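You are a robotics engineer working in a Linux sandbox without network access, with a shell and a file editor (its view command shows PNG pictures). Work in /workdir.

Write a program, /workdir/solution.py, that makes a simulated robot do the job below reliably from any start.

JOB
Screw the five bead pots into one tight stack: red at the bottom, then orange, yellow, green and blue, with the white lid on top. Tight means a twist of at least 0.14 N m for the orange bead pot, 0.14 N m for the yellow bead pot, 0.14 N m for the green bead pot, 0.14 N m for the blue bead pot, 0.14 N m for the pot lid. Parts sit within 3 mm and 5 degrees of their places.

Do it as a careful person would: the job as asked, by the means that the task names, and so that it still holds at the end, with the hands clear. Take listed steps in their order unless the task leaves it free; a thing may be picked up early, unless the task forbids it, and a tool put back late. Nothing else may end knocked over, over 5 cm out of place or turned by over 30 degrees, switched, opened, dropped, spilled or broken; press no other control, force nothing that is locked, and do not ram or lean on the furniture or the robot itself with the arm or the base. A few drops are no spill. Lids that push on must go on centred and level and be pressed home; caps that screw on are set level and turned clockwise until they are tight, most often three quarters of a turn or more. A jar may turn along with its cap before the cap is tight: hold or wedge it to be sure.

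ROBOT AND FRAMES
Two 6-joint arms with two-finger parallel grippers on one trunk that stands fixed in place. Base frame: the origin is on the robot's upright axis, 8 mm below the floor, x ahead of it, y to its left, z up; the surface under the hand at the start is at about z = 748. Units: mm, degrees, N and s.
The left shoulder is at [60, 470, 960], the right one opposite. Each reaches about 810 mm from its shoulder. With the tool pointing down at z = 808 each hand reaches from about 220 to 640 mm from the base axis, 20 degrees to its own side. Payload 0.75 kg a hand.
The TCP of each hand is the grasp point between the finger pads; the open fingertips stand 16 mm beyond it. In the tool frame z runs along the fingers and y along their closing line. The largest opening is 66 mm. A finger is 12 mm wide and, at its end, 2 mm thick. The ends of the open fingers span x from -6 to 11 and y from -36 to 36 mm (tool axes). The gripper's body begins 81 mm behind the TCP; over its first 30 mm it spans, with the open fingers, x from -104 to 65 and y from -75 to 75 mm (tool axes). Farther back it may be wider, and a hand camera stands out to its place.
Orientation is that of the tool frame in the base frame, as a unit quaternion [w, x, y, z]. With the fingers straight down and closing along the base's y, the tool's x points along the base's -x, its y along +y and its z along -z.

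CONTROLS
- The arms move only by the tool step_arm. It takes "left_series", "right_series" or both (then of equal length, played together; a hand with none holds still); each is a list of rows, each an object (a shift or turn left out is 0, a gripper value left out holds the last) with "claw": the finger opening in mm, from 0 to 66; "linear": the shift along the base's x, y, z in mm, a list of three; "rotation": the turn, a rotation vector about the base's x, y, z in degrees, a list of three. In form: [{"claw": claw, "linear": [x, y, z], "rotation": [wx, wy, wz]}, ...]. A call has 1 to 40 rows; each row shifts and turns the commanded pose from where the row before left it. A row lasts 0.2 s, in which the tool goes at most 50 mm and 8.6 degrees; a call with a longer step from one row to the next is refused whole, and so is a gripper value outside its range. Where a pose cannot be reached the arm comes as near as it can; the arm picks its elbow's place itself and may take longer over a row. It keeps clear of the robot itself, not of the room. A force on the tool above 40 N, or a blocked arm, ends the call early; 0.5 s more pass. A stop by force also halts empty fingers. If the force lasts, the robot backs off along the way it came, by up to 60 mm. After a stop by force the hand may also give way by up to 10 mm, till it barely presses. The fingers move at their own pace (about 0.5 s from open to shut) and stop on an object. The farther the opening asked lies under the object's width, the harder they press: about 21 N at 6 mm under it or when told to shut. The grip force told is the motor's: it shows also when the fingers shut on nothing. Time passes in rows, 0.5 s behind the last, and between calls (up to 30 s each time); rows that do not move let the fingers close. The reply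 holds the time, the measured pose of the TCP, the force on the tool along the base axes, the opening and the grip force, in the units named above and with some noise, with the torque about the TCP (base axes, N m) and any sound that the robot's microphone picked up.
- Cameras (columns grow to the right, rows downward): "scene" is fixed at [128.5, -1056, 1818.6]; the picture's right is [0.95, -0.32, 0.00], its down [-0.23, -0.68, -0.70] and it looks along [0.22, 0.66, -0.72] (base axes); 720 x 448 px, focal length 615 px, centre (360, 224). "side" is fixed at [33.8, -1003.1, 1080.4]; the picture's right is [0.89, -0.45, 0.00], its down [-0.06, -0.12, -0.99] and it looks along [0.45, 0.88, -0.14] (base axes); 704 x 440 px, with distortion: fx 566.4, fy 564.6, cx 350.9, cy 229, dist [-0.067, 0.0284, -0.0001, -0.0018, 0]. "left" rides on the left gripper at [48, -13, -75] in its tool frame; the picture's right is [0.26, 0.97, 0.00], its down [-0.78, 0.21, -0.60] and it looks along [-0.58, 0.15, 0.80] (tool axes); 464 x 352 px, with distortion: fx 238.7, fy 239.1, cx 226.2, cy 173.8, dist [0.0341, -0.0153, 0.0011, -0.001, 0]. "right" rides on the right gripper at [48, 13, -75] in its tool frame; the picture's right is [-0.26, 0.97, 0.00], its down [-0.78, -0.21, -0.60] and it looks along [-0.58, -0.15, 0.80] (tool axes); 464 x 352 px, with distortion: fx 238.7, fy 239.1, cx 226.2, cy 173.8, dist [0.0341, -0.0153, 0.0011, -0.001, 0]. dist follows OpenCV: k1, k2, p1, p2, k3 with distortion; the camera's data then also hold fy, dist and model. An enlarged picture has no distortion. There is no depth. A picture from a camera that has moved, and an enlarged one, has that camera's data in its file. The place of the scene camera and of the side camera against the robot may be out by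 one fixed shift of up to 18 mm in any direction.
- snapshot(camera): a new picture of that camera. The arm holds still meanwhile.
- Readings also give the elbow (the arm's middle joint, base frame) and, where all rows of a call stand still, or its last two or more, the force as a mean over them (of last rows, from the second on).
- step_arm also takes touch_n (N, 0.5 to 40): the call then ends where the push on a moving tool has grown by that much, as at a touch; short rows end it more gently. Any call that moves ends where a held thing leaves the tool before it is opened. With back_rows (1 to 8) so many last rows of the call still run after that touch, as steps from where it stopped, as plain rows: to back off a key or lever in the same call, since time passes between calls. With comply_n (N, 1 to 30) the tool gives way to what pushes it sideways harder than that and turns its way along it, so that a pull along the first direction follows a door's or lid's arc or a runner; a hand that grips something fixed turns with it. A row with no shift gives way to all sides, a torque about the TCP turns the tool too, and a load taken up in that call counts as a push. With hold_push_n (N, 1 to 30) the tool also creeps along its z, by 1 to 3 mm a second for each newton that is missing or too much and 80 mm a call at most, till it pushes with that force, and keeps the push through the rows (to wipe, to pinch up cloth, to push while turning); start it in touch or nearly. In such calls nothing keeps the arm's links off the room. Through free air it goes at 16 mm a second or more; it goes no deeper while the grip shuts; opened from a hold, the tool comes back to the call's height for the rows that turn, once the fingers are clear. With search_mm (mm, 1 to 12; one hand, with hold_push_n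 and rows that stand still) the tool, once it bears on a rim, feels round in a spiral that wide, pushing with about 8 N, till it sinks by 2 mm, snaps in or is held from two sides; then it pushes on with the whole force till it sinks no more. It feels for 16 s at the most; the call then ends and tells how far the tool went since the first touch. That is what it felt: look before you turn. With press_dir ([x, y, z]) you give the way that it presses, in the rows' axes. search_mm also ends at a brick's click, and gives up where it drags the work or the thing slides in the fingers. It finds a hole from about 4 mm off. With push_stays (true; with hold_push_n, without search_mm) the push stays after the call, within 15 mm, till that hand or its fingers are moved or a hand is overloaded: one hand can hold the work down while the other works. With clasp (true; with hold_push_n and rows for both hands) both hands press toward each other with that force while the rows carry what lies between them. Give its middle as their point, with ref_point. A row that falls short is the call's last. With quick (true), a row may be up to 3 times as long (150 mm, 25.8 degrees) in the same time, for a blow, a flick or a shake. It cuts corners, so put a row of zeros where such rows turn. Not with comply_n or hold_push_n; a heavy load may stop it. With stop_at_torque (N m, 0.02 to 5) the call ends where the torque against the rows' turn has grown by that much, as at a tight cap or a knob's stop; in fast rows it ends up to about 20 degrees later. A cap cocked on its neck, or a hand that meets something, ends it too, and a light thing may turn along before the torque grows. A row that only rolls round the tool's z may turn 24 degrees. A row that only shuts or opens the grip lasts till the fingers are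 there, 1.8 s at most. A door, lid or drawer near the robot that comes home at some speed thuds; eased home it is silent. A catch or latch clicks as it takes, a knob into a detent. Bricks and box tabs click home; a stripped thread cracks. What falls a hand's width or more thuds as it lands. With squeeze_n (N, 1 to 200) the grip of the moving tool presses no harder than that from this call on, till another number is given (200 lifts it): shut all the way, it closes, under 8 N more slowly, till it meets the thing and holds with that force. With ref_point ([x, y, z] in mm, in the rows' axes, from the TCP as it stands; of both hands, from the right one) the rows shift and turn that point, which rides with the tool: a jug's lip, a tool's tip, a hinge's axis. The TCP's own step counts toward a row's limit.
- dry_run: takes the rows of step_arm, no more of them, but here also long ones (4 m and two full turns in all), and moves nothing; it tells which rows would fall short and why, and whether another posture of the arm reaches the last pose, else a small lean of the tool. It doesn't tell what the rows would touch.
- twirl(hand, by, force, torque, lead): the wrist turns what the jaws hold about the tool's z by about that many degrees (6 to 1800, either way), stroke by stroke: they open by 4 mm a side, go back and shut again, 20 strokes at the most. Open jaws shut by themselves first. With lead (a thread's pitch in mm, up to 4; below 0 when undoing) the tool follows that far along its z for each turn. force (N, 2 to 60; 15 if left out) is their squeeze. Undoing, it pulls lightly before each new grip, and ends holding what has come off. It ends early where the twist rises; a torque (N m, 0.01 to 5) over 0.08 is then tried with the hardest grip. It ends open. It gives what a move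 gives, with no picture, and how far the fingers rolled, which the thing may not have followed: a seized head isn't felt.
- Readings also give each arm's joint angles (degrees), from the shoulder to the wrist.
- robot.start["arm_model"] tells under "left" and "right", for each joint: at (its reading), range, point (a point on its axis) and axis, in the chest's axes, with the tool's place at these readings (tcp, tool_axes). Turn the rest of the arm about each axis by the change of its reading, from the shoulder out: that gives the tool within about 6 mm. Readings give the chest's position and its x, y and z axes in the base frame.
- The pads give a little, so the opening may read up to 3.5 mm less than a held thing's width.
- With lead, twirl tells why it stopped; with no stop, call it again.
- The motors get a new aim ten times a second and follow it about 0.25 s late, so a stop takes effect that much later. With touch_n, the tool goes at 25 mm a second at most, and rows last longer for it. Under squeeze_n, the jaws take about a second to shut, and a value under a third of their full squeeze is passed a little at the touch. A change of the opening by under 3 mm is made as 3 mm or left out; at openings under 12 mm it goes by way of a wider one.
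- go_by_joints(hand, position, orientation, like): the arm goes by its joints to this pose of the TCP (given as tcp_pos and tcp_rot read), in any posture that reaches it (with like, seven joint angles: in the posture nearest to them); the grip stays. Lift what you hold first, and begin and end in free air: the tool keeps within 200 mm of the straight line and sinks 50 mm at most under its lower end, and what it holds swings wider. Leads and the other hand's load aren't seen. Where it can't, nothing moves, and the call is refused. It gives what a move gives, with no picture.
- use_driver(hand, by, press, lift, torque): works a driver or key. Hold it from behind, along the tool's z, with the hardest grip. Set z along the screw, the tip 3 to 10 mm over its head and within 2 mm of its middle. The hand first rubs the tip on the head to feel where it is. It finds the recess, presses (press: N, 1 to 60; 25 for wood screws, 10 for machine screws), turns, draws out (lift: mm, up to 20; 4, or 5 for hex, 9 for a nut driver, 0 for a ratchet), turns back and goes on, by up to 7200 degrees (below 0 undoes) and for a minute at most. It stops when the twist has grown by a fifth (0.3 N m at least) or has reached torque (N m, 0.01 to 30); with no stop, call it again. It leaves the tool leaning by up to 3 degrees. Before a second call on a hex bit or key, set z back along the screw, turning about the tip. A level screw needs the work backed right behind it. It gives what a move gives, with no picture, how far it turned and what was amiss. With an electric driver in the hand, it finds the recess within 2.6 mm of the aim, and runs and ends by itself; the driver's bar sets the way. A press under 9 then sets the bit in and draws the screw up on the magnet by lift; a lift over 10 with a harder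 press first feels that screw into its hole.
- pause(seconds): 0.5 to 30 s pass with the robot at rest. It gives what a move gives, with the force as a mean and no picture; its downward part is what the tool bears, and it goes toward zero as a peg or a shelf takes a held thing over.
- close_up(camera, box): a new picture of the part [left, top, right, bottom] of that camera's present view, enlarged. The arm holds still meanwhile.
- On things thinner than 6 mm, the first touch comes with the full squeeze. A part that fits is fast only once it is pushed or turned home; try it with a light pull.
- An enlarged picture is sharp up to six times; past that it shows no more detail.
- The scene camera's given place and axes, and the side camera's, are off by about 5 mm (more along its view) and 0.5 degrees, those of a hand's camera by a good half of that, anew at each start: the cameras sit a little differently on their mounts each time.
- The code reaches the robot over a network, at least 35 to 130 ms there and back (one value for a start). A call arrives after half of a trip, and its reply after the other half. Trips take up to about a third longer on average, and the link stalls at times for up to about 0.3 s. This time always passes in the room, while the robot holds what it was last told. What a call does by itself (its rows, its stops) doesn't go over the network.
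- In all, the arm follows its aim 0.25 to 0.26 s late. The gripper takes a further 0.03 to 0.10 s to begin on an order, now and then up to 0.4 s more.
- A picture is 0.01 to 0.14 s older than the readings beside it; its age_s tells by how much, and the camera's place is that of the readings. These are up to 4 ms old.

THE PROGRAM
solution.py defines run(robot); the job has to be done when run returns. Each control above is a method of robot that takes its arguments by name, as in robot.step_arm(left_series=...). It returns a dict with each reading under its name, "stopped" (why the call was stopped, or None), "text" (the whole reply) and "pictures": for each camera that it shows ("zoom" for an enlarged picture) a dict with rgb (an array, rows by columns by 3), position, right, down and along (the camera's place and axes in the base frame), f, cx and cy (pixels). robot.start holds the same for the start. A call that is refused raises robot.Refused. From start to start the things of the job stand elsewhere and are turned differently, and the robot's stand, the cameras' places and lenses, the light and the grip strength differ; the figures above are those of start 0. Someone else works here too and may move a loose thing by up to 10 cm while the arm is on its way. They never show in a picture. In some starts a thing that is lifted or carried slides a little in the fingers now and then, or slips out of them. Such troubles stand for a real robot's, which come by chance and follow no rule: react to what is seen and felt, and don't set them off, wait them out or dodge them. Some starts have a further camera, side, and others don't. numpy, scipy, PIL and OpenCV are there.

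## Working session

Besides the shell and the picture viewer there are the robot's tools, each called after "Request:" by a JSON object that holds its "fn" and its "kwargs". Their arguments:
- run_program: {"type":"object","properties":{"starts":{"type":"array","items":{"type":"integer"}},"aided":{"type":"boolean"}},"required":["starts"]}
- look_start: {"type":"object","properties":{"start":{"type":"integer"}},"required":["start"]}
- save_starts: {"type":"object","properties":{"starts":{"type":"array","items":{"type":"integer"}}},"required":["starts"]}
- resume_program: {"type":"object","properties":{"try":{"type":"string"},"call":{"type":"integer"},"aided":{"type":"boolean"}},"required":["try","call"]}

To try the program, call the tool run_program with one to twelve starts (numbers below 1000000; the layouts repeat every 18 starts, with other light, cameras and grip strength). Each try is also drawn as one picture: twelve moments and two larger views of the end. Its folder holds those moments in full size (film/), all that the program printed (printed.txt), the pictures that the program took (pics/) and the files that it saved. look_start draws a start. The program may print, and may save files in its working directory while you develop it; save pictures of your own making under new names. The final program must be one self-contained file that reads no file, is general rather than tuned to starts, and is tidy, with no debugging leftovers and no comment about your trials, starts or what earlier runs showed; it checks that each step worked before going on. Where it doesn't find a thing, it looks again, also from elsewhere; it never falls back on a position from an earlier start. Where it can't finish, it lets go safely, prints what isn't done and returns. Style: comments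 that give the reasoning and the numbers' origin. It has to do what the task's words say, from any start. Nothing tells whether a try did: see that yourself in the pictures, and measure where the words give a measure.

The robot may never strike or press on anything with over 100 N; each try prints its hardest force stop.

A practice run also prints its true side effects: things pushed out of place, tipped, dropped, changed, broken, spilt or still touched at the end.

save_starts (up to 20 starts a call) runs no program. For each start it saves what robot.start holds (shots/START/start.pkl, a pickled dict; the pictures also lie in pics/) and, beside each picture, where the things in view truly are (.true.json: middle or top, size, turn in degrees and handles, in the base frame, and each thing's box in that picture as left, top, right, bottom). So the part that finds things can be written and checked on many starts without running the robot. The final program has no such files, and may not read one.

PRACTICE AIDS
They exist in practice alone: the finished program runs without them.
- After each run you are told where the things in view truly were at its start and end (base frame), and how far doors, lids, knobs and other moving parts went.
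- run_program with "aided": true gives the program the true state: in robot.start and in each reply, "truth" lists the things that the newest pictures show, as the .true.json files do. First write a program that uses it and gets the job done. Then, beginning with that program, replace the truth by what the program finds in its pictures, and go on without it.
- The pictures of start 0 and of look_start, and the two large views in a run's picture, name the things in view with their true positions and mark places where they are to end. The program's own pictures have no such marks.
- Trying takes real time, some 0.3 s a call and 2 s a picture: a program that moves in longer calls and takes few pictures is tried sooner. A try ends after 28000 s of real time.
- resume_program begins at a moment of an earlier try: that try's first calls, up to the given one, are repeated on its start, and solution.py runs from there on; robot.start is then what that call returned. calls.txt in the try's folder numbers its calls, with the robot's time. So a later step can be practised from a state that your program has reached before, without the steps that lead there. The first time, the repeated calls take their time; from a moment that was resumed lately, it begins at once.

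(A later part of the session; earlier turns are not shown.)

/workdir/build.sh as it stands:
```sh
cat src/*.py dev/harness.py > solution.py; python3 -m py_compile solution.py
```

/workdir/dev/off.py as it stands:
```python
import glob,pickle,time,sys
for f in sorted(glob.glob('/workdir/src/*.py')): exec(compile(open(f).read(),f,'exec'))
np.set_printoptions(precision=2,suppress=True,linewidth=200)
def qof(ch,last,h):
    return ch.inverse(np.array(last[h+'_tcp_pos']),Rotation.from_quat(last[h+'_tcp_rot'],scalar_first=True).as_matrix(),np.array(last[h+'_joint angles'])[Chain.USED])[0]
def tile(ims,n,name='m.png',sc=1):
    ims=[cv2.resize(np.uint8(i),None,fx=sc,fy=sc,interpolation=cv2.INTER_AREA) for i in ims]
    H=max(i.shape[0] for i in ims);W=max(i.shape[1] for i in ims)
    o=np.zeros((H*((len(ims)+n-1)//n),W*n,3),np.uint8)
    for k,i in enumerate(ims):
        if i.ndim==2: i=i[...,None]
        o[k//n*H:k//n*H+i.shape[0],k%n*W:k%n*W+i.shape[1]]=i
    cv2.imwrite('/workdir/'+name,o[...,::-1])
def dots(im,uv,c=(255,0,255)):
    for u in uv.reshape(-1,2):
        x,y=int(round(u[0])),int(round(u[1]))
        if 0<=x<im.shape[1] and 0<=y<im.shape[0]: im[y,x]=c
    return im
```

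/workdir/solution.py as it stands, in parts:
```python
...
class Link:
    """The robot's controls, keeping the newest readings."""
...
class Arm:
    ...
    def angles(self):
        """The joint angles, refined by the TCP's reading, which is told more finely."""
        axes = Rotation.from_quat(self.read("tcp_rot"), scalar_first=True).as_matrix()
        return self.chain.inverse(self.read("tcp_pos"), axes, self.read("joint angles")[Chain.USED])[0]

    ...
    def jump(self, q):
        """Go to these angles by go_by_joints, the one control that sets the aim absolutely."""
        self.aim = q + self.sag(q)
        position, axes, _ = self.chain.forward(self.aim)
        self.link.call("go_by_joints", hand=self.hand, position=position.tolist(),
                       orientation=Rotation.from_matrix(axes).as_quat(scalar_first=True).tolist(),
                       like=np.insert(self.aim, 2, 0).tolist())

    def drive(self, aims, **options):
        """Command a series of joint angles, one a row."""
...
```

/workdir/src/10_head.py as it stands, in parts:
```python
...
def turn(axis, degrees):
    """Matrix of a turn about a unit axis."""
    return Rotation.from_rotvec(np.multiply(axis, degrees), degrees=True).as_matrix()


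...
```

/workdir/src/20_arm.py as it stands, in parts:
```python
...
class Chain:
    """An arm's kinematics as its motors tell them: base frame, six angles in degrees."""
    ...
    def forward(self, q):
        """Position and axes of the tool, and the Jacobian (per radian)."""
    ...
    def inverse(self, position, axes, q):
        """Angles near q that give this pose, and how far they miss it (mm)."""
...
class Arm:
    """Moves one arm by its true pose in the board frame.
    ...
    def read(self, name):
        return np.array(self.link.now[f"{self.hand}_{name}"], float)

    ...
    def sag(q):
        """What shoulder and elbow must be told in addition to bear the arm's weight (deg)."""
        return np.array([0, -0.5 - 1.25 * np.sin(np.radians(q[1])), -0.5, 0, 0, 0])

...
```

Request:
{"fn": "run_program", "kwargs": {"starts": [1], "aided": true}}

```text
start 1: the program ran to its end; ended at 531 s after 398 calls; force stops 0; side effects: none; picture: runs/014_start1/film.png
truly, at the start (base frame, mm): red bead pot middle [509.0, 25.0, 767.0], turned -88.0 degrees; orange bead pot middle [557.0, -173.0, 767.0], turned -88.0 degrees; yellow bead pot middle [475.0, 144.0, 767.0], turned -88.0 degrees; green bead pot middle [484.0, -96.0, 767.0], turned -88.0 degrees; blue bead pot middle [542.0, 226.0, 767.0], turned -88.0 degrees; pot lid middle [572.0, -48.0, 756.0], turned -88.0 degrees; bead pot board middle [509.0, 25.0, 746.0], turned -88.0 degrees
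truly, at the end (base frame, mm): red bead pot middle [341.0, -17.0, 759.0], turned -176.0 degrees; orange bead pot middle [341.0, -17.0, 787.0], turned -146.0 degrees; yellow bead pot middle [341.0, -17.0, 815.0], turned -150.0 degrees; green bead pot middle [481.0, -96.0, 767.0], turned -85.0 degrees; blue bead pot middle [542.0, 226.0, 767.0], turned -88.0 degrees; pot lid middle [572.0, -48.0, 756.0], turned -88.0 degrees; bead pot board middle [509.0, 25.0, 746.0], turned -88.0 degrees; pot stack leaflet middle [770.0, 89.0, 875.0], turned -91.0 degrees
55 t0
#273 roll 160.00 0.07 [-168.4  -36.2   80.3] [ 0.7 -1.5 11.3] | yel 343 -18 817 y88 t0 | red 343 -18 759 y-158 t0
#274 loc yellow [-167.4  -37.    51.3] 0.98
#274 held [ 1.5 -0.2 29. ]
#279 loc yellow [-168.   -37.8   50.9] 0.99
#279 STROKE yellow [-168.   -37.8   50.9] 0 | yel 342 -19 817 y88 t0 | ora 342 -19 787 y-124 t0 | red 342 -19 759 y-158 t0
#286 loc yellow [-167.8  -37.5   51.3] 1.00
#286 held [ 0.9 -0.1 25.7]
#343 roll 50.00 0.20 [-169.3  -36.7   74.7] [ 1.2 -3.9 26.9] | yel 342 -18 815 y-121 t0 | red 342 -18 759 y-159 t0
#347 roll 55.00 0.24 [-169.3  -36.7   74.7] [ 3.  -4.  26.2] | yel 342 -18 815 y-126 t0 | red 342 -18 759 y-159 t0
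#351 roll 60.00 0.25 [-169.3  -36.6   74.6] [ 2.8 -3.9 26.3] | yel 342 -18 815 y-131 t0 | red 342 -18 759 y-159 t0
#355 roll 65.00 0.22 [-170.   -36.3   74.1] [ 1.3 -1.8 23.6] | yel 341 -17 815 y-135 t0 | red 341 -17 759 y-162 t0
#359 roll 70.00 0.23 [-170.4  -36.    73.8] [ 0.7 -0.7 22.8] | yel 341 -17 815 y-140 t0 | red 341 -17 759 y-167 t0
#363 roll 75.00 0.23 [-170.6  -35.2   73.5] [-0.9  2.8 23.4] | yel 340 -16 815 y-145 t0 | red 340 -16 759 y-172 t0
#367 roll 80.00 0.26 [-170.3  -35.3   73.2] [ 1.6 -2.  24.4] | yel 341 -17 815 y-149 t0 | red 341 -17 759 y-176 t0
#368 loc yellow [-169.7  -35.1   49.5] 0.98
#368 held [ 0.9  0.4 23.7]
#373 loc yellow [-169.   -36.4   49.1] 1.00
#373 STROKE yellow [-169.   -36.4   49.1] 1 | yel 341 -17 815 y-150 t0 | ora 341 -17 787 y-146 t0 | red 341 -17 759 y-176 t0
#373 pick green right 0 0
#378 loc green [ -30.5 -119.8    0. ] 0.96
#394 gripped [-2.5  0.   1.2] 48.8 27.1 | gre 483 -95 767 y-88 t1
#396 loc green [ -31.5 -118.6   10.6] 0.94
#396 held [-0.3  0.1 25.3]
#397 !! stopped in row 4 (right hand): the held thing left the tool; the commanded pose is now the measured one ['stopped in row 4 (right hand): the held thing left the tool; the commanded pose is now the measured one']
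+ (POT_HEIGHT + 10) * Z - tool @ held + 3 * tool[:, 0], -160, 0)
    ~~~~~~~~~~~^^^^^^^^^^^^^^^^^^^^^^^^^^^^^^^^^^^^^^^^^^^^^^^^^^^^^^^^^^^^^^^^^^^^^^^^^^^
  File "solution.py", line 592, in travel
    arm.move(up)
    ~~~~~~~~^^^^
  File "solution.py", line 225, in move
    self.drive(aims)
    ~~~~~~~~~~^^^^^^
  File "solution.py", line 202, in drive
    raise Trouble(f"the {self.hand} arm was stopped ({reply['stopped'] or 'out of reach'})")
<run_path>.Trouble: the right arm was stopped (stopped in row 4 (right hand): the held thing left the tool; the commanded pose is now the measured one)
```

```bash
cd /workdir && grep -v -e ' loc ' -e ' cal ' -e parts runs/014_start1/printed.txt | head -48 | cut -c1-200
```

```text
#42 pick red left 0 15
#56 gripped [ 0.6 -0.8 -0.6] 48.8 27.5 | red 509 25 767 y-88 t0
#58 held [ 6.5 -0.1 23.3]
#66 set | red 346 2 759 y-102 t0
#66 pick orange right 0 0
#87 gripped [-1.8 -1.1 -4.3] 48.8 27.2 | ora 558 -173 767 y-88 t0
#89 held [-2.9 -0.  19.6]
#93 held [-2.5 -0.1 20.9]
#101 down [-2.3 -3.2  0.6] | ora 343 -1 792 y100 t1 | red 344 -2 759 y-103 t1
#102 down [-2.2 -3.   0.7] | ora 344 -1 792 y100 t1 | red 344 -1 759 y-103 t1
#103 down [0.9 1.1 0.6] | ora 346 3 791 y100 t0 | red 347 3 759 y-103 t0
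#104 down [1.  0.8 0.4] | ora 347 3 791 y100 t0 | red 347 3 759 y-103 t0
#106 held [-2.9 -0.1 20.7]
#106 SEAT orange [ 6.9  5.6 34.6] | ora 347 3 791 y100 t0 | red 347 3 759 y-103 t0
#109 held [-2.5 -0.1 20.3]
#117 down [-1.3  0.3  1.2] | ora 340 -5 792 y100 t0 | red 340 -5 759 y-103 t0
#118 down [-0.3  0.9  1.2] | ora 341 -5 791 y100 t0 | red 341 -5 759 y-103 t0
#119 down [0.2 0.9 0.9] | ora 341 -5 791 y100 t0 | red 341 -5 759 y-103 t0
#120 down [0.2 0.4 0.9] | ora 341 -5 791 y100 t0 | red 341 -5 759 y-103 t0
#122 held [-2.8  0.5 20.3]
#122 SEAT orange [ 0.4  0.1 35. ] | ora 341 -6 791 y100 t0 | red 341 -6 759 y-104 t0
#127 roll 0.00 0.10 [-171.3  -25.5   45. ] [0.6 0.6 8.2] | ora 342 -4 790 y-59 t0 | red 342 -4 759 y-108 t0
#131 roll 160.00 0.04 [-168.4  -27.9   44. ] [ 0.1 -0.1  5.4] | ora 341 -14 789 y141 t1 | red 342 -14 759 y-136 t1
#132 held [-3.7 -0.1 19.3]
#137 STROKE orange [-168.   -32.6   24.7] 0 | ora 342 -14 789 y140 t0 | red 342 -14 759 y-137 t0 | red 342 -14 759 y-137 t0
#147 held [ 3.9  0.3 24.3]
#172 roll -70.00 0.12 [-172.2  -37.1   46.3] [ 3.   5.4 19.6] | ora 342 -22 788 y51 t0 | red 342 -22 759 y-144 t0
#176 roll -65.00 0.11 [-172.   -37.4   46.2] [ 2.3  5.3 19.8] | ora 341 -22 788 y46 t0 | red 341 -22 759 y-145 t0
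#220 roll 90.00 0.17 [-169.3  -44.5   44.1] [ 0.2 -0.1 23.3] | ora 339 -26 787 y-111 t0 | red 339 -26 759 y-152 t0
#224 roll 95.00 0.23 [-169.5  -44.7   44. ] [ 0.1  0.1 24.7] | ora 339 -26 787 y-116 t0 | red 339 -26 759 y-152 t0
#228 roll 100.00 0.26 [-169.9  -44.8   43.8] [ 0.  -1.2 23.1] | ora 339 -25 787 y-121 t0 | red 339 -25 759 y-155 t0
#229 held [ 4.2  0.1 21.6]
#234 STROKE orange [-167.7  -38.2   22.1] 1 | ora 343 -20 787 y-121 t0 | red 343 -20 759 y-155 t0 | red 343 -20 759 y-155 t0
#234 pick yellow left 0 0
#245 gripped [-0.2 -0.1  0.5] 48.8 27.5 | yel 475 144 767 y-88 t0
#247 held [ 1.2 -0.  24.4]
#251 held [ 1.4 -0.2 29.2]
#259 down [-1.1  2.3 -1.5] | yel 342 -18 820 y48 t1 | ora 342 -18 787 y-121 t1
#260 down [ 1.1  0.3 -0.8] | yel 344 -20 821 y47 t1 | ora 344 -20 788 y-122 t1
#261 down [ 0.8  0.2 -1.5] | yel 344 -20 820 y47 t1 | ora 344 -20 787 y-122 t1
#262 down [ 1.2 -0.3 -1.8] | yel 344 -20 820 y47 t0 | ora 344 -20 787 y-122 t0
#264 held [ 1.2 -0.5 29.2]
#264 SEAT yellow [ 0.1  0.1 32.2] | yel 344 -19 820 y47 t0 | ora 344 -19 787 y-121 t0
#269 roll 0.00 0.06 [-167.4  -39.    81.4] [ 1.1 -2.4  7.9] | yel 343 -19 818 y-112 t0 | red 343 -19 759 y-155 t0
#273 roll 160.00 0.07 [-168.4  -36.2   80.3] [ 0.7 -1.5 11.3] | yel 343 -18 817 y88 t0 | red 343 -18 759 y-158 t0
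#274 held [ 1.5 -0.2 29. ]
#279 STROKE yellow [-168.   -37.8   50.9] 0 | yel 342 -19 817 y88 t0 | ora 342 -19 787 y-124 t0 | red 342 -19 759 y-158 t0
#286 held [ 0.9 -0.1 25.7]
```

```bash
cd /workdir && cat > dev/b5.py <<'E'
exec(open('/workdir/dev/off.py').read())
def series(run,h):
    L=pickle.load(open(f'/workdir/runs/{run}/log.pkl','rb'));ch=Chain(L[0][2],h);out=[];P=None
    for i,(n,kw,r) in enumerate(L):
        if n=='go_by_joints' and kw['hand']==h: P=np.array(kw['position']);R=Rotation.from_quat(kw['orientation'],scalar_first=True).as_matrix()
        elif n=='step_arm' and h+'_series' in kw:
            for row in kw[h+'_series']: P=P+row.get('linear',0);R=turn(row.get('rotation',[0,0,0]),1)@R
        else: continue
        q=qof(ch,r,h);out.append((i,ch.inverse(P,R,q)[0],q,len(kw.get(h+'_series',[]))))
    return out
if __name__=='__main__':
    S=series(sys.argv[1],sys.argv[2])
    f=lambda v:' '.join('%6.2f'%x for x in v[:5])
    for (i0,a0,q0,_),(i,a,q,n) in zip(S,S[1:]):
        if int(sys.argv[3])<=i<=int(sys.argv[4]): print(i,n,'daim',f(a-a0),' dq',f(q-q0),' lag',f(a-q-Arm.sag(q)))
E
python3 dev/b5.py 014_start1 right 72 104; python3 dev/b5.py 014_start1 left 240 262
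```

```text
72 3 daim   0.80   5.86 -10.12   0.00   3.54  dq   0.22   5.69  -8.84  -0.01   3.26  lag   0.30   1.69  -1.99  -0.12   0.68
73 3 daim   0.00   0.25  -0.29   0.00   0.19  dq   0.01   0.22  -0.29  -0.00   0.07  lag   0.29   1.72  -1.99  -0.12   0.80
74 3 daim   0.00   0.00   0.00   0.00   0.00  dq   0.00   0.00   0.00   0.00   0.00  lag   0.29   1.72  -1.99  -0.12   0.80
75 3 daim   0.00   0.00   0.00   0.00   0.00  dq   0.00   0.00   0.00   0.00   0.00  lag   0.29   1.72  -1.99  -0.12   0.80
76 3 daim   0.00   0.00   0.00   0.00   0.00  dq   0.00   0.00   0.00   0.00   0.00  lag   0.29   1.72  -1.99  -0.12   0.80
77 3 daim   0.00   0.00   0.00   0.00   0.00  dq   0.00   0.00   0.00   0.00   0.00  lag   0.29   1.72  -1.99  -0.12   0.80
78 3 daim   0.00   0.00   0.00   0.00   0.00  dq   0.00   0.00   0.00   0.00   0.00  lag   0.29   1.72  -1.99  -0.12   0.80
79 4 daim   0.00   2.21   2.14  -0.00  -3.79  dq   0.07   2.20   1.21  -0.05  -3.73  lag   0.22   1.76  -1.06  -0.07   0.74
80 3 daim  -0.53   0.37  -1.38   0.40  -0.42  dq  -0.02   0.45  -0.84   0.32  -0.19  lag  -0.29   1.69  -1.60   0.01   0.51
81 3 daim   0.00  -0.00   0.03  -0.40   0.75  dq   0.01  -0.00   0.21  -0.26   0.59  lag  -0.30   1.69  -1.77  -0.13   0.67
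82 3 daim  -0.00   0.00  -0.00  -0.00   0.09  dq   0.00   0.00   0.00   0.00   0.00  lag  -0.30   1.69  -1.77  -0.13   0.76
83 3 daim   0.00   0.00   0.00   0.00   0.00  dq   0.00   0.00   0.00   0.00   0.00  lag  -0.30   1.69  -1.77  -0.13   0.76
84 3 daim   0.00   0.00   0.00   0.00   0.00  dq   0.00   0.00   0.00   0.00   0.00  lag  -0.30   1.69  -1.77  -0.13   0.76
85 3 daim   0.00   0.00   0.00   0.00   0.00  dq   0.00   0.00   0.00   0.00   0.00  lag  -0.30   1.69  -1.77  -0.13   0.76
86 3 daim   0.00   0.00   0.00   0.00   0.00  dq   0.00   0.00   0.00   0.00   0.00  lag  -0.30   1.69  -1.77  -0.13   0.76
87 1 daim  -0.00   0.00  -0.00  -0.00   0.00  dq  -0.07   0.40  -0.75   0.11   0.33  lag  -0.23   1.30  -1.02  -0.24   0.43
88 3 daim  -0.00  -3.29  -0.16  -0.00   0.91  dq  -0.09  -1.83  -0.12  -0.13   0.78  lag  -0.14  -0.19  -1.05  -0.11   0.56
90 3 daim   0.53  -3.04  -1.64   0.00   4.82  dq   0.14  -3.31  -0.31   0.01   4.20  lag   0.24   0.05  -2.38  -0.12   1.18
91 29 daim  27.81  -4.53  12.21   0.00  -6.04  dq  28.01  -5.85  11.19  -0.31  -5.24  lag   0.05   1.29  -1.36   0.19   0.38
92 3 daim  -0.53   2.10   1.59   0.38  -2.77  dq  -0.06   1.97   0.93   0.45  -2.62  lag  -0.42   1.44  -0.70   0.12   0.24
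94 3 daim   0.82   0.16   1.01  -0.00  -1.03  dq   0.05   0.13   0.63  -0.11  -1.26  lag   0.35   1.48  -0.32   0.23   0.46
95 3 daim   0.08   0.06  -0.80   0.00   0.70  dq   0.03  -0.03   0.00   0.06   0.28  lag   0.40   1.57  -1.12   0.17   0.88
96 3 daim   0.05   0.09  -0.60   0.00   0.14  dq   0.51   0.37  -0.78  -0.14   0.79  lag  -0.05   1.29  -0.94   0.31   0.23
97 3 daim  -0.67  -2.25  -0.00  -0.00  -0.84  dq  -0.41  -0.66   0.22   0.33  -1.15  lag  -0.31  -0.31  -1.16  -0.02   0.53
98 3 daim  -0.05   1.36   0.00  -0.40   0.77  dq   0.01  -0.01   0.03  -0.50   0.67  lag  -0.37   1.07  -1.19   0.08   0.63
99 3 daim  -0.06   0.39  -0.00   0.40   0.00  dq  -0.01   0.09   0.02   0.31   0.24  lag  -0.43   1.37  -1.21   0.17   0.39
100 3 daim  -0.05   0.30  -0.00  -0.00  -0.77  dq  -0.03   0.53  -0.40   0.05  -0.62  lag  -0.45   1.15  -0.81   0.12   0.23
101 3 daim  -0.00  -0.56   1.41  -0.00   0.42  dq   0.01  -0.46   1.20  -0.08   0.22  lag  -0.46   1.04  -0.60   0.20   0.43
102 3 daim   0.00   0.50  -0.96   0.00  -0.00  dq   0.03   0.11  -0.22  -0.10   0.19  lag  -0.50   1.43  -1.34   0.30   0.25
103 3 daim  -0.07   0.52  -0.35  -0.00  -0.83  dq  -0.01   0.25  -0.49  -0.07  -0.91  lag  -0.55   1.70  -1.21   0.37   0.32
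104 3 daim  -0.06   0.41   0.04   0.17   0.39  dq  -0.17   0.09  -0.13   0.43   0.16  lag  -0.44   2.02  -1.04   0.10   0.55
240 3 daim  -0.71   3.19  -4.34   0.40   0.53  dq  -0.57   3.25  -3.78   0.29   0.55  lag  -0.36   0.79  -0.57   0.08   0.27
241 4 daim  -0.10   2.49   1.39  -0.00  -3.56  dq  -0.02   2.52   0.39   0.00  -3.17  lag  -0.44   0.80   0.42   0.08  -0.12
242 3 daim  -0.08   0.41   0.07  -0.00  -0.45  dq  -0.03   0.47   0.17  -0.04  -0.38  lag  -0.49   0.75   0.32   0.12  -0.19
243 3 daim  -0.05  -1.48  -0.82   0.00   0.00  dq  -0.27  -0.04  -0.24   0.10  -0.49  lag  -0.27  -0.69  -0.26   0.02   0.29
244 3 daim   0.76  -0.00   0.80  -0.40   0.53  dq   0.17   0.01  -0.01  -0.05   0.87  lag   0.32  -0.70   0.55  -0.33  -0.04
245 1 daim   0.00   0.00  -0.00   0.00  -0.00  dq   0.05  -0.02   0.03  -0.12   0.02  lag   0.27  -0.68   0.51  -0.21  -0.06
246 3 daim   0.00  -1.01  -0.94   0.00   1.10  dq   0.09  -0.77   0.02  -0.23   0.83  lag   0.18  -0.94  -0.44   0.03   0.20
248 3 daim  -0.53  -5.50  -2.46   0.40   7.68  dq  -0.03  -5.38  -2.71   0.35   7.76  lag  -0.32  -1.15  -0.19   0.08   0.12
249 27 daim  22.36  11.01 -18.08  -0.00   8.46  dq  21.89   9.31 -17.92   0.02   8.43  lag   0.16   0.70  -0.35   0.06   0.15
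250 3 daim  -0.53   0.35   1.26  -0.38  -1.27  dq  -0.09   0.48   0.09  -0.09  -0.78  lag  -0.28   0.57   0.82  -0.23  -0.34
252 3 daim  -0.05  -1.86   1.70   0.00  -0.89  dq  -0.04  -0.29   2.02  -0.21  -1.29  lag  -0.30  -1.01   0.50  -0.02   0.06
253 3 daim   0.00  -0.33  -1.22   0.40   0.58  dq   0.03  -0.40   0.05   0.29   0.12  lag  -0.33  -0.94  -0.77   0.09   0.52
254 3 daim  -0.07   1.69  -0.37  -0.00   0.28  dq  -0.06   0.12  -0.78   0.03   0.40  lag  -0.33   0.63  -0.36   0.06   0.39
255 3 daim  -0.00  -1.36   1.17  -0.40  -0.76  dq  -0.01  -0.06   0.13  -0.26  -0.10  lag  -0.32  -0.68   0.68  -0.08  -0.27
256 3 daim   0.00  -0.00   0.28   0.40  -0.00  dq  -0.02   0.07  -0.01   0.08   0.15  lag  -0.30  -0.75   0.97   0.24  -0.42
257 3 daim  -0.00  -0.07   0.29   0.00  -0.18  dq   0.01  -0.09   0.26  -0.00  -0.16  lag  -0.31  -0.73   1.00   0.24  -0.43
258 3 daim   0.00   0.00  -0.00  -0.00   0.00  dq  -0.00  -0.03   0.05  -0.00  -0.02  lag  -0.31  -0.70   0.95   0.24  -0.40
259 3 daim  -0.00   1.52   0.09  -0.00  -0.12  dq   0.00   0.15   0.77   0.16  -0.49  lag  -0.31   0.68   0.28   0.07  -0.04
260 3 daim   0.00   0.06  -0.45  -0.40  -0.11  dq  -0.02   0.45  -1.00  -0.23   0.27  lag  -0.29   0.30   0.83  -0.09  -0.42
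261 3 daim  -0.00   0.13   0.54   0.00  -0.38  dq   0.05  -0.44   0.98  -0.06  -1.02  lag  -0.34   0.85   0.39  -0.03   0.22
262 3 daim  -0.00   0.27  -0.33   0.40  -0.03  dq  -0.11   0.33  -0.58   0.31   0.38  lag  -0.23   0.80   0.64   0.06  -0.19
```

```bash
cd /workdir && python3 dev/b5.py 014_start1 right 0 72 | cut -c1-6,78-; python3 - <<'E'
import pickle
L=pickle.load(open('/workdir/runs/014_start1/log.pkl','rb'))
for i,(n,kw,r) in enumerate(L):
    x=[l for l in r.get('text','').split('\n') if not l.startswith(('left_','right_','chest','t:')) and 'allow a turn' not in l]
    if x and n in('step_arm','go_by_joints') and i<130: print(i,x)
E
```

```text
23 1 d  0.05  lag  -0.16  -0.78   0.56  -0.06  -0.10
25 1 d  0.00  lag  -0.16  -0.78   0.56  -0.06  -0.10
26 16    7.16  lag   0.23   0.34  -0.40  -0.15  -0.12
28 13    2.77  lag   0.13   0.78  -0.90   0.00   0.35
30 14   -5.22  lag   0.22   0.89  -0.96  -0.14   0.27
32 27    4.48  lag   0.13   1.04  -0.96   0.05   0.34
34 19  -27.35  lag   0.18  -0.71   0.29  -0.32  -0.40
36 6 d 33.93  lag  -0.03   1.60  -1.77   0.14   0.67
38 15  -10.17  lag  -0.27   1.14   0.10   0.09  -0.01
40 16   -1.12  lag  -0.52  -0.45   0.02  -0.04   0.12
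42 13   -5.55  lag  -0.16  -0.50   0.30  -0.04  -0.18
43 3 d  0.47  lag   0.43   0.20  -0.59   0.11  -0.08
69 12   -1.99  lag   0.29   1.63  -1.96  -0.17   0.69
70 3 d -0.70  lag  -0.27   1.45  -0.71  -0.13   0.41
72 3 d  3.26  lag   0.30   1.69  -1.99  -0.12   0.68
```

```bash
cd /workdir && cat > dev/b6.py <<'E'
__name__='x';exec(open('/workdir/dev/b5.py').read())
R=[]
for run in ('014_start1','013_start1','012_start0','012_start9','012_start10','012_start16'):
  for h in('left','right'):
    for i,a,q,n in series(run,h): R.append(np.r_[a,a-q-Arm.sag(q),h=='left'])
R=np.array(R)
for lo in range(10,90,4):
  for s in (0,1):
    m=(R[:,2]>=lo)&(R[:,2]<lo+4)&(R[:,-1]==s)
    if m.any(): print(lo,s,m.sum(),R[m][:,[1,4]].mean(0),R[m,6:11].mean(0),R[m,8].min().round(2),R[m,8].max().round(2))
E
python3 dev/b6.py
```

```text
Traceback (most recent call last):
  File "/workdir/dev/b6.py", line 5, in <module>
    for i,a,q,n in series(run,h): R.append(np.r_[a,a-q-Arm.sag(q),h=='left'])
                   ~~~~~~^^^^^^^
  File "<string>", line 4, in series
ValueError: too many values to unpack (expected 3)
```

```bash
cd /workdir && sed -i 's/for i,(n,kw,r) in/for i,(n,kw,r,*_) in/' dev/b5.py && python3 dev/b6.py
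```

```text
14 1 1 [66.34 77.43] [-0.24  0.83 -0.05  0.1  -0.22] -0.05 -0.05
22 1 1 [69.21 67.73] [-0.22  0.44  0.7   0.11 -0.33] 0.7 0.7
26 1 1 [59.17 70.57] [-0.24 -2.03  2.97  0.13 -1.91] 2.97 2.97
30 0 4 [56.69 75.37] [-0.18 -0.01 -0.84  0.1   0.33] -1.64 -0.11
38 0 4 [52.56 78.58] [ 0.02  1.3  -0.9   0.12  0.38] -1.77 -0.24
38 1 3 [51.7  79.49] [ 0.06 -0.26 -0.14 -0.04 -0.39] -0.26 -0.08
42 0 10 [45.39 83.4 ] [ 0.15 -0.01 -0.42 -0.04  0.01] -2.38 0.74
42 1 21 [52.26 70.24] [-0.02  0.26 -0.25  0.02  0.06] -1.41 0.79
46 0 41 [52.22 77.98] [-0.02  1.   -0.99 -0.07  0.35] -2.05 0.91
46 1 24 [45.64 82.92] [ 0.02  0.01 -0.01 -0.02 -0.03] -0.65 0.88
50 0 21 [50.26 71.63] [-0.17  0.83 -1.09 -0.1   0.35] -2.36 0.55
50 1 31 [50.04 74.43] [-0.1   0.22  0.21  0.05  0.01] -2.17 1.0
54 0 28 [46.82 71.82] [-0.03  0.82 -0.42 -0.01  0.08] -2.37 1.22
54 1 35 [50.03 74.89] [0.05 2.56 1.07 0.16 0.26] -1.37 2.17
58 0 32 [47.33 69.67] [-0.13  0.83 -0.49  0.04  0.13] -1.34 1.14
58 1 15 [41.38 76.74] [-0.    0.25 -0.06  0.06 -0.02] -1.11 1.07
62 0 26 [45.26 68.  ] [-0.22  0.82 -0.46  0.04  0.17] -1.35 1.15
62 1 38 [45.7 67.7] [-0.02  0.41  0.02  0.09  0.05] -1.1 1.06
66 0 25 [39.86 69.34] [-0.18  0.56 -0.53  0.09  0.15] -1.84 0.66
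66 1 37 [43.93 67.09] [0.   0.96 0.34 0.02 0.17] -0.84 1.91
70 0 34 [41.87 65.65] [-0.12  2.29  0.68 -0.06  0.3 ] -1.6 1.89
70 1 10 [31.18 71.07] [-0.12  0.41 -0.33  0.01  0.16] -1.12 0.44
74 0 6 [26.69 69.1 ] [-0.28  0.11  0.44  0.01 -0.11] 0.04 0.8
74 1 12 [30.47 68.77] [-0.11  0.29  0.07  0.07 -0.02] -1.03 0.76
78 0 2 [18.56 81.61] [ 0.23  0.34 -0.4  -0.15 -0.12] -0.4 -0.4
78 1 11 [30.01 57.57] [ 0.08  0.2  -0.   -0.02 -0.04] -0.83 0.5
82 1 2 [34.61 43.53] [-0.02 -0.97  0.11 -0.08  0.13] -0.23 0.45
86 1 1 [13.21 77.01] [-0.26 -0.91  0.02  0.11  0.4 ] 0.02 0.02
```

```bash
cd /workdir && cat > dev/b6.py <<'E'
__name__='x';exec(open('/workdir/dev/b5.py').read())
for run in ('012_start0','012_start1','012_start9','012_start10','012_start16'):
  for h in('left','right'):
    S=series(run,h); o=[]
    for (i0,a0,q0,_),(i,a,q,n) in zip(S,S[1:]):
        if n<2: continue
        lag=a-q-Arm.sag(q)-np.sign(q-q0)*[.3,.75,.4,.15,.2,.4]
        if a[2]<75 and abs(q-q0)[1]>1: o.append((a[2],lag[1],lag[2]))
    print(run,h[0],' '.join('%d:%.1f,%.1f'%v for v in sorted(o)))
E
python3 dev/b6.py
```

```text
012_start0 l 41:-0.1,0.3 42:0.2,-0.3 44:-0.4,0.7 47:0.2,0.0 48:0.6,-0.5 50:-0.2,0.7 50:0.1,-0.6 55:-0.1,0.3 56:0.4,0.0 59:-0.2,0.2 59:0.2,-0.2 59:-0.0,0.7 60:-0.2,0.1 63:0.2,-0.0 68:-0.2,0.3 71:-0.5,0.5 74:-0.1,0.1
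012_start0 r 42:-0.2,0.5 42:-0.5,1.1 42:-0.3,0.5 43:-0.2,0.3 43:0.2,-0.4 47:0.4,-0.5 47:-0.1,0.4 49:0.0,0.5 55:0.1,-0.1 57:0.1,0.1 57:0.2,-0.3 59:0.4,-0.7 59:0.0,-0.4 62:0.1,0.3 67:-0.3,0.4 71:-0.2,-0.4 73:0.1,-0.4
012_start1 l 44:0.1,-0.3 47:0.4,-0.4 48:0.1,-0.5 48:0.4,-0.5 53:0.7,-1.0 55:0.4,-0.2 58:-0.0,0.2 59:-0.0,0.1 59:0.4,-0.5 60:0.2,-0.3 63:0.5,-0.7 63:0.0,-0.2 65:0.1,-0.3 68:-0.4,0.4 68:0.3,-0.4 71:-0.1,-0.1 73:-0.0,-0.1
012_start1 r 36:-0.6,0.7 36:0.2,0.0 39:-0.3,0.5 39:-0.5,0.5 43:0.6,-0.9 43:-0.3,0.0 44:0.3,-0.3 47:-0.1,-0.1 55:-0.2,-0.0 55:0.2,-0.3 56:-0.2,0.2 59:0.1,-0.5 60:-0.0,0.2 60:0.0,-0.2 67:-0.1,-0.3 71:-0.2,-0.2 73:-0.2,0.1
012_start9 l 44:-0.2,0.1 45:-0.4,0.2 45:0.1,-0.1 47:-0.0,0.2 47:-0.6,0.8 47:0.3,-0.8 50:-0.0,-0.0 52:-0.0,0.4 55:0.4,-0.6 59:-0.4,0.6 59:-0.0,-0.3 59:-0.1,-0.0 59:-0.4,0.5 63:-0.2,0.7 68:-0.2,0.1 71:-0.3,0.0 73:-0.3,0.0
012_start9 r 47:0.1,0.1 56:-0.3,0.4 57:-0.3,0.8 57:-0.7,1.0 59:-0.4,0.5 60:-0.1,0.5 61:-0.3,0.5 61:-0.1,0.6 62:-0.5,0.8 66:0.1,0.3 68:0.0,0.2 68:-0.1,-0.1 68:-0.2,0.2 71:-0.4,0.1 72:-0.2,0.8 74:-0.3,0.2
012_start10 l 44:0.2,-1.0 47:0.3,-0.7 52:0.6,-1.2 53:1.0,-1.8 55:0.2,-0.3 57:0.6,-0.8 59:0.4,-0.5 59:-0.1,-0.1 60:0.3,-0.5 61:0.5,-0.7 65:0.7,-0.8 66:0.2,-0.4 67:-0.3,0.1 68:0.5,-0.6 71:0.5,-0.5 71:-0.0,-0.4 73:0.0,-0.3
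012_start10 r 32:0.0,0.3 32:0.6,-0.8 32:0.4,0.0 33:0.4,-1.2 38:0.5,-1.0 40:0.4,-0.6 44:-0.1,-0.1 47:0.0,0.0 51:0.1,-0.6 52:0.1,-0.4 55:-0.0,0.4 56:0.2,-0.4 59:-0.1,-0.1 59:-0.0,-0.4 68:-0.1,-0.2 71:-0.4,0.1 73:-0.2,0.0
012_start16 l 14:0.1,0.4 22:-0.3,0.3 28:-1.3,2.6 38:0.2,0.1 38:-0.1,0.3 44:-0.6,0.5 45:-0.5,0.7 45:0.2,0.2 47:0.3,-0.4 47:-0.5,0.5 51:0.3,-0.1 59:-0.3,0.6 60:0.2,0.3 68:0.0,-0.1 72:-0.4,-0.1 74:0.0,0.1
012_start16 r 44:-0.2,0.4 47:0.2,-0.2 50:0.1,-0.1 50:0.4,-0.1 52:-0.2,1.0 52:-0.1,0.1 56:0.6,-0.8 56:-0.2,0.8 57:0.1,0.6 59:-0.2,0.3 60:-0.1,0.7 65:-0.2,0.9 65:0.3,-0.4 67:-0.2,0.1 70:0.5,-0.1 71:-0.1,-0.5 74:-0.0,0.4
```

```bash
cd /workdir && cat > dev/b7.py <<'E'
__name__='x';exec(open('/workdir/dev/b5.py').read())
run,h,a,b=sys.argv[1:]
L=pickle.load(open(f'/workdir/runs/{run}/log.pkl','rb'));ch=Chain(L[0][2],h)
f=lambda v:' '.join('%6.2f'%x for x in v[:5])
for i,aim,q,n in series(run,h):
    if int(a)<=i<=int(b) and i not in(75,76,77,78,83,84,85,86):
        r=L[i][2];J=ch.forward(q)[2];tau=-J.T@np.r_[np.array(r[h+'_ft_force'])/1000,r[h+'_moment']]
        d=ch.forward(aim)[0]-ch.forward(q)[0]
        print(i,n,'%.1fs'%(r['t']-L[i-1][2].get('t',0)),'raw',f(aim-q),' tau',f(tau),' impl',f(np.degrees(tau/Arm.STIFFNESS)),q[1:3].round())
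E
python3 dev/b7.py 014_start1 right 26 95
```

```text
26 16 3.9s raw   0.23  -0.57  -0.90  -0.15  -0.12  tau   0.61  -0.27  -1.43   0.20  -0.96  impl   0.81  -0.06  -0.36   1.10  -1.49 [19. 80.]
28 13 51.2s raw   0.13  -0.27  -1.40   0.00   0.35  tau  -0.26  -0.15  -1.25  -0.07  -0.99  impl  -0.35  -0.03  -0.32  -0.39  -1.53 [26. 68.]
30 14 54.9s raw   0.22  -0.30  -1.46  -0.14   0.27  tau   0.05  -0.23  -0.89  -0.00  -0.68  impl   0.06  -0.05  -0.22  -0.00  -1.05 [33. 66.]
32 27 61.1s raw   0.13  -0.24  -1.46   0.05   0.34  tau   0.42  -0.02  -0.54   0.11  -0.51  impl   0.56  -0.01  -0.14   0.62  -0.78 [38. 56.]
34 19 65.8s raw   0.18  -1.87  -0.21  -0.32  -0.40  tau   0.00  -0.16   1.12   0.04   0.92  impl   0.01  -0.04   0.28   0.19   1.42 [32. 71.]
36 6 67.8s raw  -0.03   0.23  -2.27   0.14   0.67  tau  -0.36  -0.72  -1.69  -0.04  -1.43  impl  -0.47  -0.16  -0.43  -0.22  -2.22 [44. 44.]
38 15 71.7s raw  -0.27  -0.27  -0.40   0.09  -0.01  tau   0.08   0.81   0.71   0.02   0.26  impl   0.10   0.17   0.18   0.08   0.40 [47. 52.]
40 16 75.9s raw  -0.52  -1.09  -0.48  -0.04   0.12  tau  -0.06  -0.18   0.93  -0.05   0.74  impl  -0.07  -0.04   0.24  -0.30   1.14 [ 7. 93.]
42 13 79.7s raw  -0.16  -0.51  -0.20  -0.04  -0.18  tau  -0.09   0.30   0.96  -0.14   0.35  impl  -0.12   0.07   0.24  -0.79   0.54 [-23. 128.]
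43 3 1.2s raw   0.43   0.17  -1.09   0.11  -0.08  tau  -0.14  -0.15  -0.71   0.03  -0.29  impl  -0.19  -0.03  -0.18   0.17  -0.45 [-22. 128.]
69 12 3.0s raw   0.29   0.19  -2.46  -0.17   0.69  tau   0.08  -0.68  -1.56   0.13  -1.11  impl   0.10  -0.15  -0.39   0.70  -1.72 [49. 58.]
70 3 1.3s raw  -0.27  -0.01  -1.21  -0.13   0.41  tau  -0.37   0.04  -0.10  -0.16  -0.10  impl  -0.49   0.01  -0.03  -0.90  -0.16 [50. 58.]
72 3 121.1s raw   0.30   0.16  -2.49  -0.12   0.68  tau   0.02  -1.33  -2.07   0.06  -1.40  impl   0.03  -0.29  -0.52   0.35  -2.17 [56. 49.]
73 3 1.2s raw   0.29   0.18  -2.49  -0.12   0.80  tau   0.14  -1.00  -1.78   0.09  -1.27  impl   0.19  -0.22  -0.45   0.47  -1.96 [56. 49.]
74 3 1.3s raw   0.29   0.18  -2.49  -0.12   0.80  tau  -0.16  -0.57  -1.61  -0.05  -1.31  impl  -0.21  -0.12  -0.41  -0.29  -2.03 [56. 49.]
79 4 1.6s raw   0.22   0.20  -1.56  -0.07   0.74  tau  -0.48   1.35   0.91  -0.14   0.22  impl  -0.64   0.29   0.23  -0.78   0.34 [58. 50.]
80 3 1.2s raw  -0.29   0.12  -2.10   0.01   0.51  tau   0.29  -0.14  -1.05   0.14  -1.01  impl   0.39  -0.03  -0.27   0.78  -1.55 [59. 49.]
81 3 1.2s raw  -0.30   0.12  -2.27  -0.13   0.67  tau  -0.27  -1.00  -1.46  -0.06  -0.95  impl  -0.36  -0.22  -0.37  -0.33  -1.46 [59. 49.]
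82 3 1.3s raw  -0.30   0.12  -2.27  -0.13   0.76  tau   0.04  -0.72  -1.45   0.06  -1.08  impl   0.05  -0.16  -0.37   0.33  -1.66 [59. 49.]
87 1 1.5s raw  -0.23  -0.28  -1.52  -0.24   0.43  tau  -0.39   1.06   0.90  -0.06   0.34  impl  -0.51   0.23   0.23  -0.30   0.52 [59. 48.]
88 3 1.2s raw  -0.14  -1.74  -1.55  -0.11   0.56  tau   0.03   0.77   1.77  -0.04   1.40  impl   0.04   0.17   0.45  -0.20   2.15 [57. 48.]
90 3 142.7s raw   0.24  -1.46  -2.88  -0.12   1.18  tau   0.14  -1.47  -0.72   0.08   0.03  impl   0.18  -0.32  -0.18   0.45   0.05 [54. 48.]
91 29 6.5s raw   0.05  -0.14  -1.86   0.19   0.38  tau   0.04  -0.97  -1.53  -0.00  -0.91  impl   0.06  -0.21  -0.39  -0.01  -1.40 [48. 59.]
92 3 1.2s raw  -0.42  -0.02  -1.20   0.12   0.24  tau   0.02  -0.28  -0.38  -0.02  -0.22  impl   0.03  -0.06  -0.10  -0.12  -0.34 [50. 60.]
94 3 151.8s raw   0.35   0.02  -0.82   0.23   0.46  tau   0.40   4.49   2.65  -0.06   0.32  impl   0.53   0.97   0.67  -0.33   0.50 [50. 61.]
95 3 1.3s raw   0.40   0.10  -1.62   0.17   0.88  tau   0.90   2.07   0.85   0.17  -0.07  impl   1.20   0.45   0.22   0.96  -0.10 [50. 61.]
```

```bash
cd /workdir && python3 - <<'E'
__name__='x';exec(open('/workdir/dev/b5.py').read())
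a=[s for s in series('014_start1','right') if s[0]==78][0][1]
open('dev/x1.py','w').write('''
def _run(robot):
    np.set_printoptions(precision=2)
    A=Arm(Link(robot),'right');a0=np.array(%r);A.aim=a0
    def st(t): print(t,A.aim-a0,'raw',A.aim-A.angles(),A.read('ft_force'))
    st('start')
    print(robot.dry_run(right_series=[{'linear':[0,0,0]},{'linear':[10,6,0]},{'linear':[10,6,0]},{'linear':[10,6,0]}])['text'][:500])
    A.jump(a0-A.sag(a0)); st('jump')
    for d in (3,6,12,24,12,6,3,0,-3,-6,-3,0):
        A.drive(list(np.linspace(A.aim,a0+d*np.array([0,-.6,1,0,-.4,0]),6)[1:])); print(d,(A.aim-A.angles())[[1,2,4]],A.read('ft_force'))
'''%a.tolist())
E
sh build.sh; cat dev/x1.py >> solution.py
```

```text
(no output)
```

Request:
{"fn": "resume_program", "kwargs": {"try": "014_start1", "call": 78, "aided": true}}

```text
start 1: the program ran to its end; ended at 149 s after 14 calls; force stops 0; side effects: none; picture: runs/015_start1/film.png
truly, at the start (base frame, mm): red bead pot middle [509.0, 25.0, 767.0], turned -88.0 degrees; orange bead pot middle [557.0, -173.0, 767.0], turned -88.0 degrees; yellow bead pot middle [475.0, 144.0, 767.0], turned -88.0 degrees; green bead pot middle [484.0, -96.0, 767.0], turned -88.0 degrees; blue bead pot middle [542.0, 226.0, 767.0], turned -88.0 degrees; pot lid middle [572.0, -48.0, 756.0], turned -88.0 degrees; bead pot board middle [509.0, 25.0, 746.0], turned -88.0 degrees
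truly, at the end (base frame, mm): red bead pot middle [346.0, 2.0, 759.0], turned -102.0 degrees; orange bead pot middle [557.0, -173.0, 767.0], turned -88.0 degrees; yellow bead pot middle [475.0, 144.0, 767.0], turned -88.0 degrees; green bead pot middle [484.0, -96.0, 767.0], turned -88.0 degrees; blue bead pot middle [542.0, 226.0, 767.0], turned -88.0 degrees; pot lid middle [572.0, -48.0, 756.0], turned -88.0 degrees; bead pot board middle [509.0, 25.0, 746.0], turned -88.0 degrees; pot stack leaflet middle [770.0, 89.0, 875.0], turned -91.0 degrees
start [0. 0. 0. 0. 0. 0.] raw [ 0.27  0.22 -2.56 -0.12  0.84 -0.12] [-5.7 -3.1  0.6]
right hand would fall short: row 4 (row 4: joint 2 at its end (1 is at the shoulder); short by 6.0 mm and 0.0 degrees; no clear posture reaches the last pose from here; it does with the tool turned by [7.0, -13.0, -1.0] degrees about the base axes)
jump [ 0.   -0.02  0.    0.    0.    0.  ] raw [ 0.32 -0.55 -1.19 -0.26  0.13  0.08] [-7.3 -3.7  0.9]
3 [-2.32  0.08 -0.13] [ 6.7  3.8 -1.4]
6 [-2.18 -0.27 -0.03] [ 6.1  3.3 -0.3]
12 [-2.47  0.32 -0.33] [ 5.2  3.5 -1.5]
24 [-2.3   0.32 -0.31] [ 4.7  2.6 -1.1]
12 [-0.77 -0.82 -0.2 ] [-4.8 -2.5  0.4]
6 [-0.72 -0.81 -0.12] [-4.7 -3.5  0.5]
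3 [-0.92 -0.44 -0.43] [-6.2 -3.2 -0.7]
0 [-0.68 -0.86 -0.25] [-5.1 -3.9 -0.2]
-3 [-0.83 -0.63 -0.32] [-5.7 -3.7  0.9]
-6 [-0.65 -0.93 -0.16] [-6.2 -4.2  0.6]
-3 [-2.66  0.48 -0.52] [ 7.9  4.1 -2.1]
0 [-2.68  0.58 -0.6 ] [ 7.4  4.8 -0.9]
```

```bash
cd /workdir && python3 - <<'E'
s=open('dev/x1.py').read()
s=s[:s.index("    def st(t)")]+'''
    f=lambda v:' '.join('%5.2f'%x for x in v)
    A.jump(a0-A.sag(a0))
    p,R,_=A.chain.forward(a0); p=p+[-30,-18,30]
    ik=lambda d:A.chain.inverse(p+d,R,a0)[0]
    for mode in ('rows','jump'):
        for dz in (30,20):
            a=ik(dz*Z);A.jump(a-A.sag(a))
        o=[];t=A.link.now['t']
        for dz in np.arange(19,9,-1.):
            a=ik(dz*Z)
            if mode=='jump': A.jump(a-A.sag(a-A.sag(a)))
            else: A.drive(list(np.linspace(A.aim,a,4)[1:]))
            o.append((a-A.angles())[[1,2,4]])
        print(mode,A.link.now['t']-t); [print(f(r)) for r in np.array(o).T]
    for n in (4,12,30):
      for k in range(2):
        A.drive(list(np.linspace(A.aim,ik(60*Z-80*X),n+1)[1:]))
        A.drive(list(np.linspace(A.aim,ik(10*Z+20*X),n+1)[1:])); print(n,f((A.aim-A.angles())[[1,2,4]]),end=' | ')
      A.jump(A.aim-A.sag(A.aim-A.sag(A.aim))); print('jump',f((A.aim-A.angles())[[1,2,4]]))
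'''
open('dev/x1.py','w').write(s)
E
sh build.sh; cat dev/x1.py >> solution.py
```

```text
(no output)
```

Request:
{"fn": "resume_program", "kwargs": {"try": "014_start1", "call": 78, "aided": true}}

```text
start 1: the program ran to its end; ended at 201 s after 40 calls; force stops 0; side effects: none; picture: runs/016_start1/film.png
truly, at the start (base frame, mm): red bead pot middle [509.0, 25.0, 767.0], turned -88.0 degrees; orange bead pot middle [557.0, -173.0, 767.0], turned -88.0 degrees; yellow bead pot middle [475.0, 144.0, 767.0], turned -88.0 degrees; green bead pot middle [484.0, -96.0, 767.0], turned -88.0 degrees; blue bead pot middle [542.0, 226.0, 767.0], turned -88.0 degrees; pot lid middle [572.0, -48.0, 756.0], turned -88.0 degrees; bead pot board middle [509.0, 25.0, 746.0], turned -88.0 degrees
truly, at the end (base frame, mm): red bead pot middle [346.0, 2.0, 759.0], turned -102.0 degrees; orange bead pot middle [557.0, -173.0, 767.0], turned -88.0 degrees; yellow bead pot middle [475.0, 144.0, 767.0], turned -88.0 degrees; green bead pot middle [484.0, -96.0, 767.0], turned -88.0 degrees; blue bead pot middle [542.0, 226.0, 767.0], turned -88.0 degrees; pot lid middle [572.0, -48.0, 756.0], turned -88.0 degrees; bead pot board middle [509.0, 25.0, 746.0], turned -88.0 degrees; pot stack leaflet middle [770.0, 89.0, 875.0], turned -91.0 degrees
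rows 12.200000000000017
-1.67 -1.61 -1.57 -1.47 -1.45 -1.37 -1.29 -1.19 -1.15 -1.07
 0.23  0.10  0.23  0.04  0.16  0.16 -0.08 -0.09  0.02  0.06
-0.35 -0.27 -0.33 -0.10 -0.24 -0.21 -0.16 -0.14 -0.28 -0.30
jump 8.300000000000011
-1.41 -1.39 -1.36 -1.33 -1.26 -1.08 -1.05 -1.05 -0.99 -0.95
-0.12 -0.12 -0.09  0.05  0.12 -0.03 -0.13  0.05 -0.07  0.04
-0.15 -0.17 -0.08 -0.25 -0.28 -0.17 -0.12 -0.28 -0.22 -0.38
4 -0.40 -1.41  0.15 | 4 -0.40 -1.53  0.27 | jump -0.64 -1.09  0.07
12 -0.43 -1.23  0.00 | 12 -0.47 -1.29  0.09 | jump -0.59 -1.07 -0.00
30 -0.53 -1.09  0.03 | 30 -0.57 -1.13  0.04 | jump -0.60 -1.06  0.01
```

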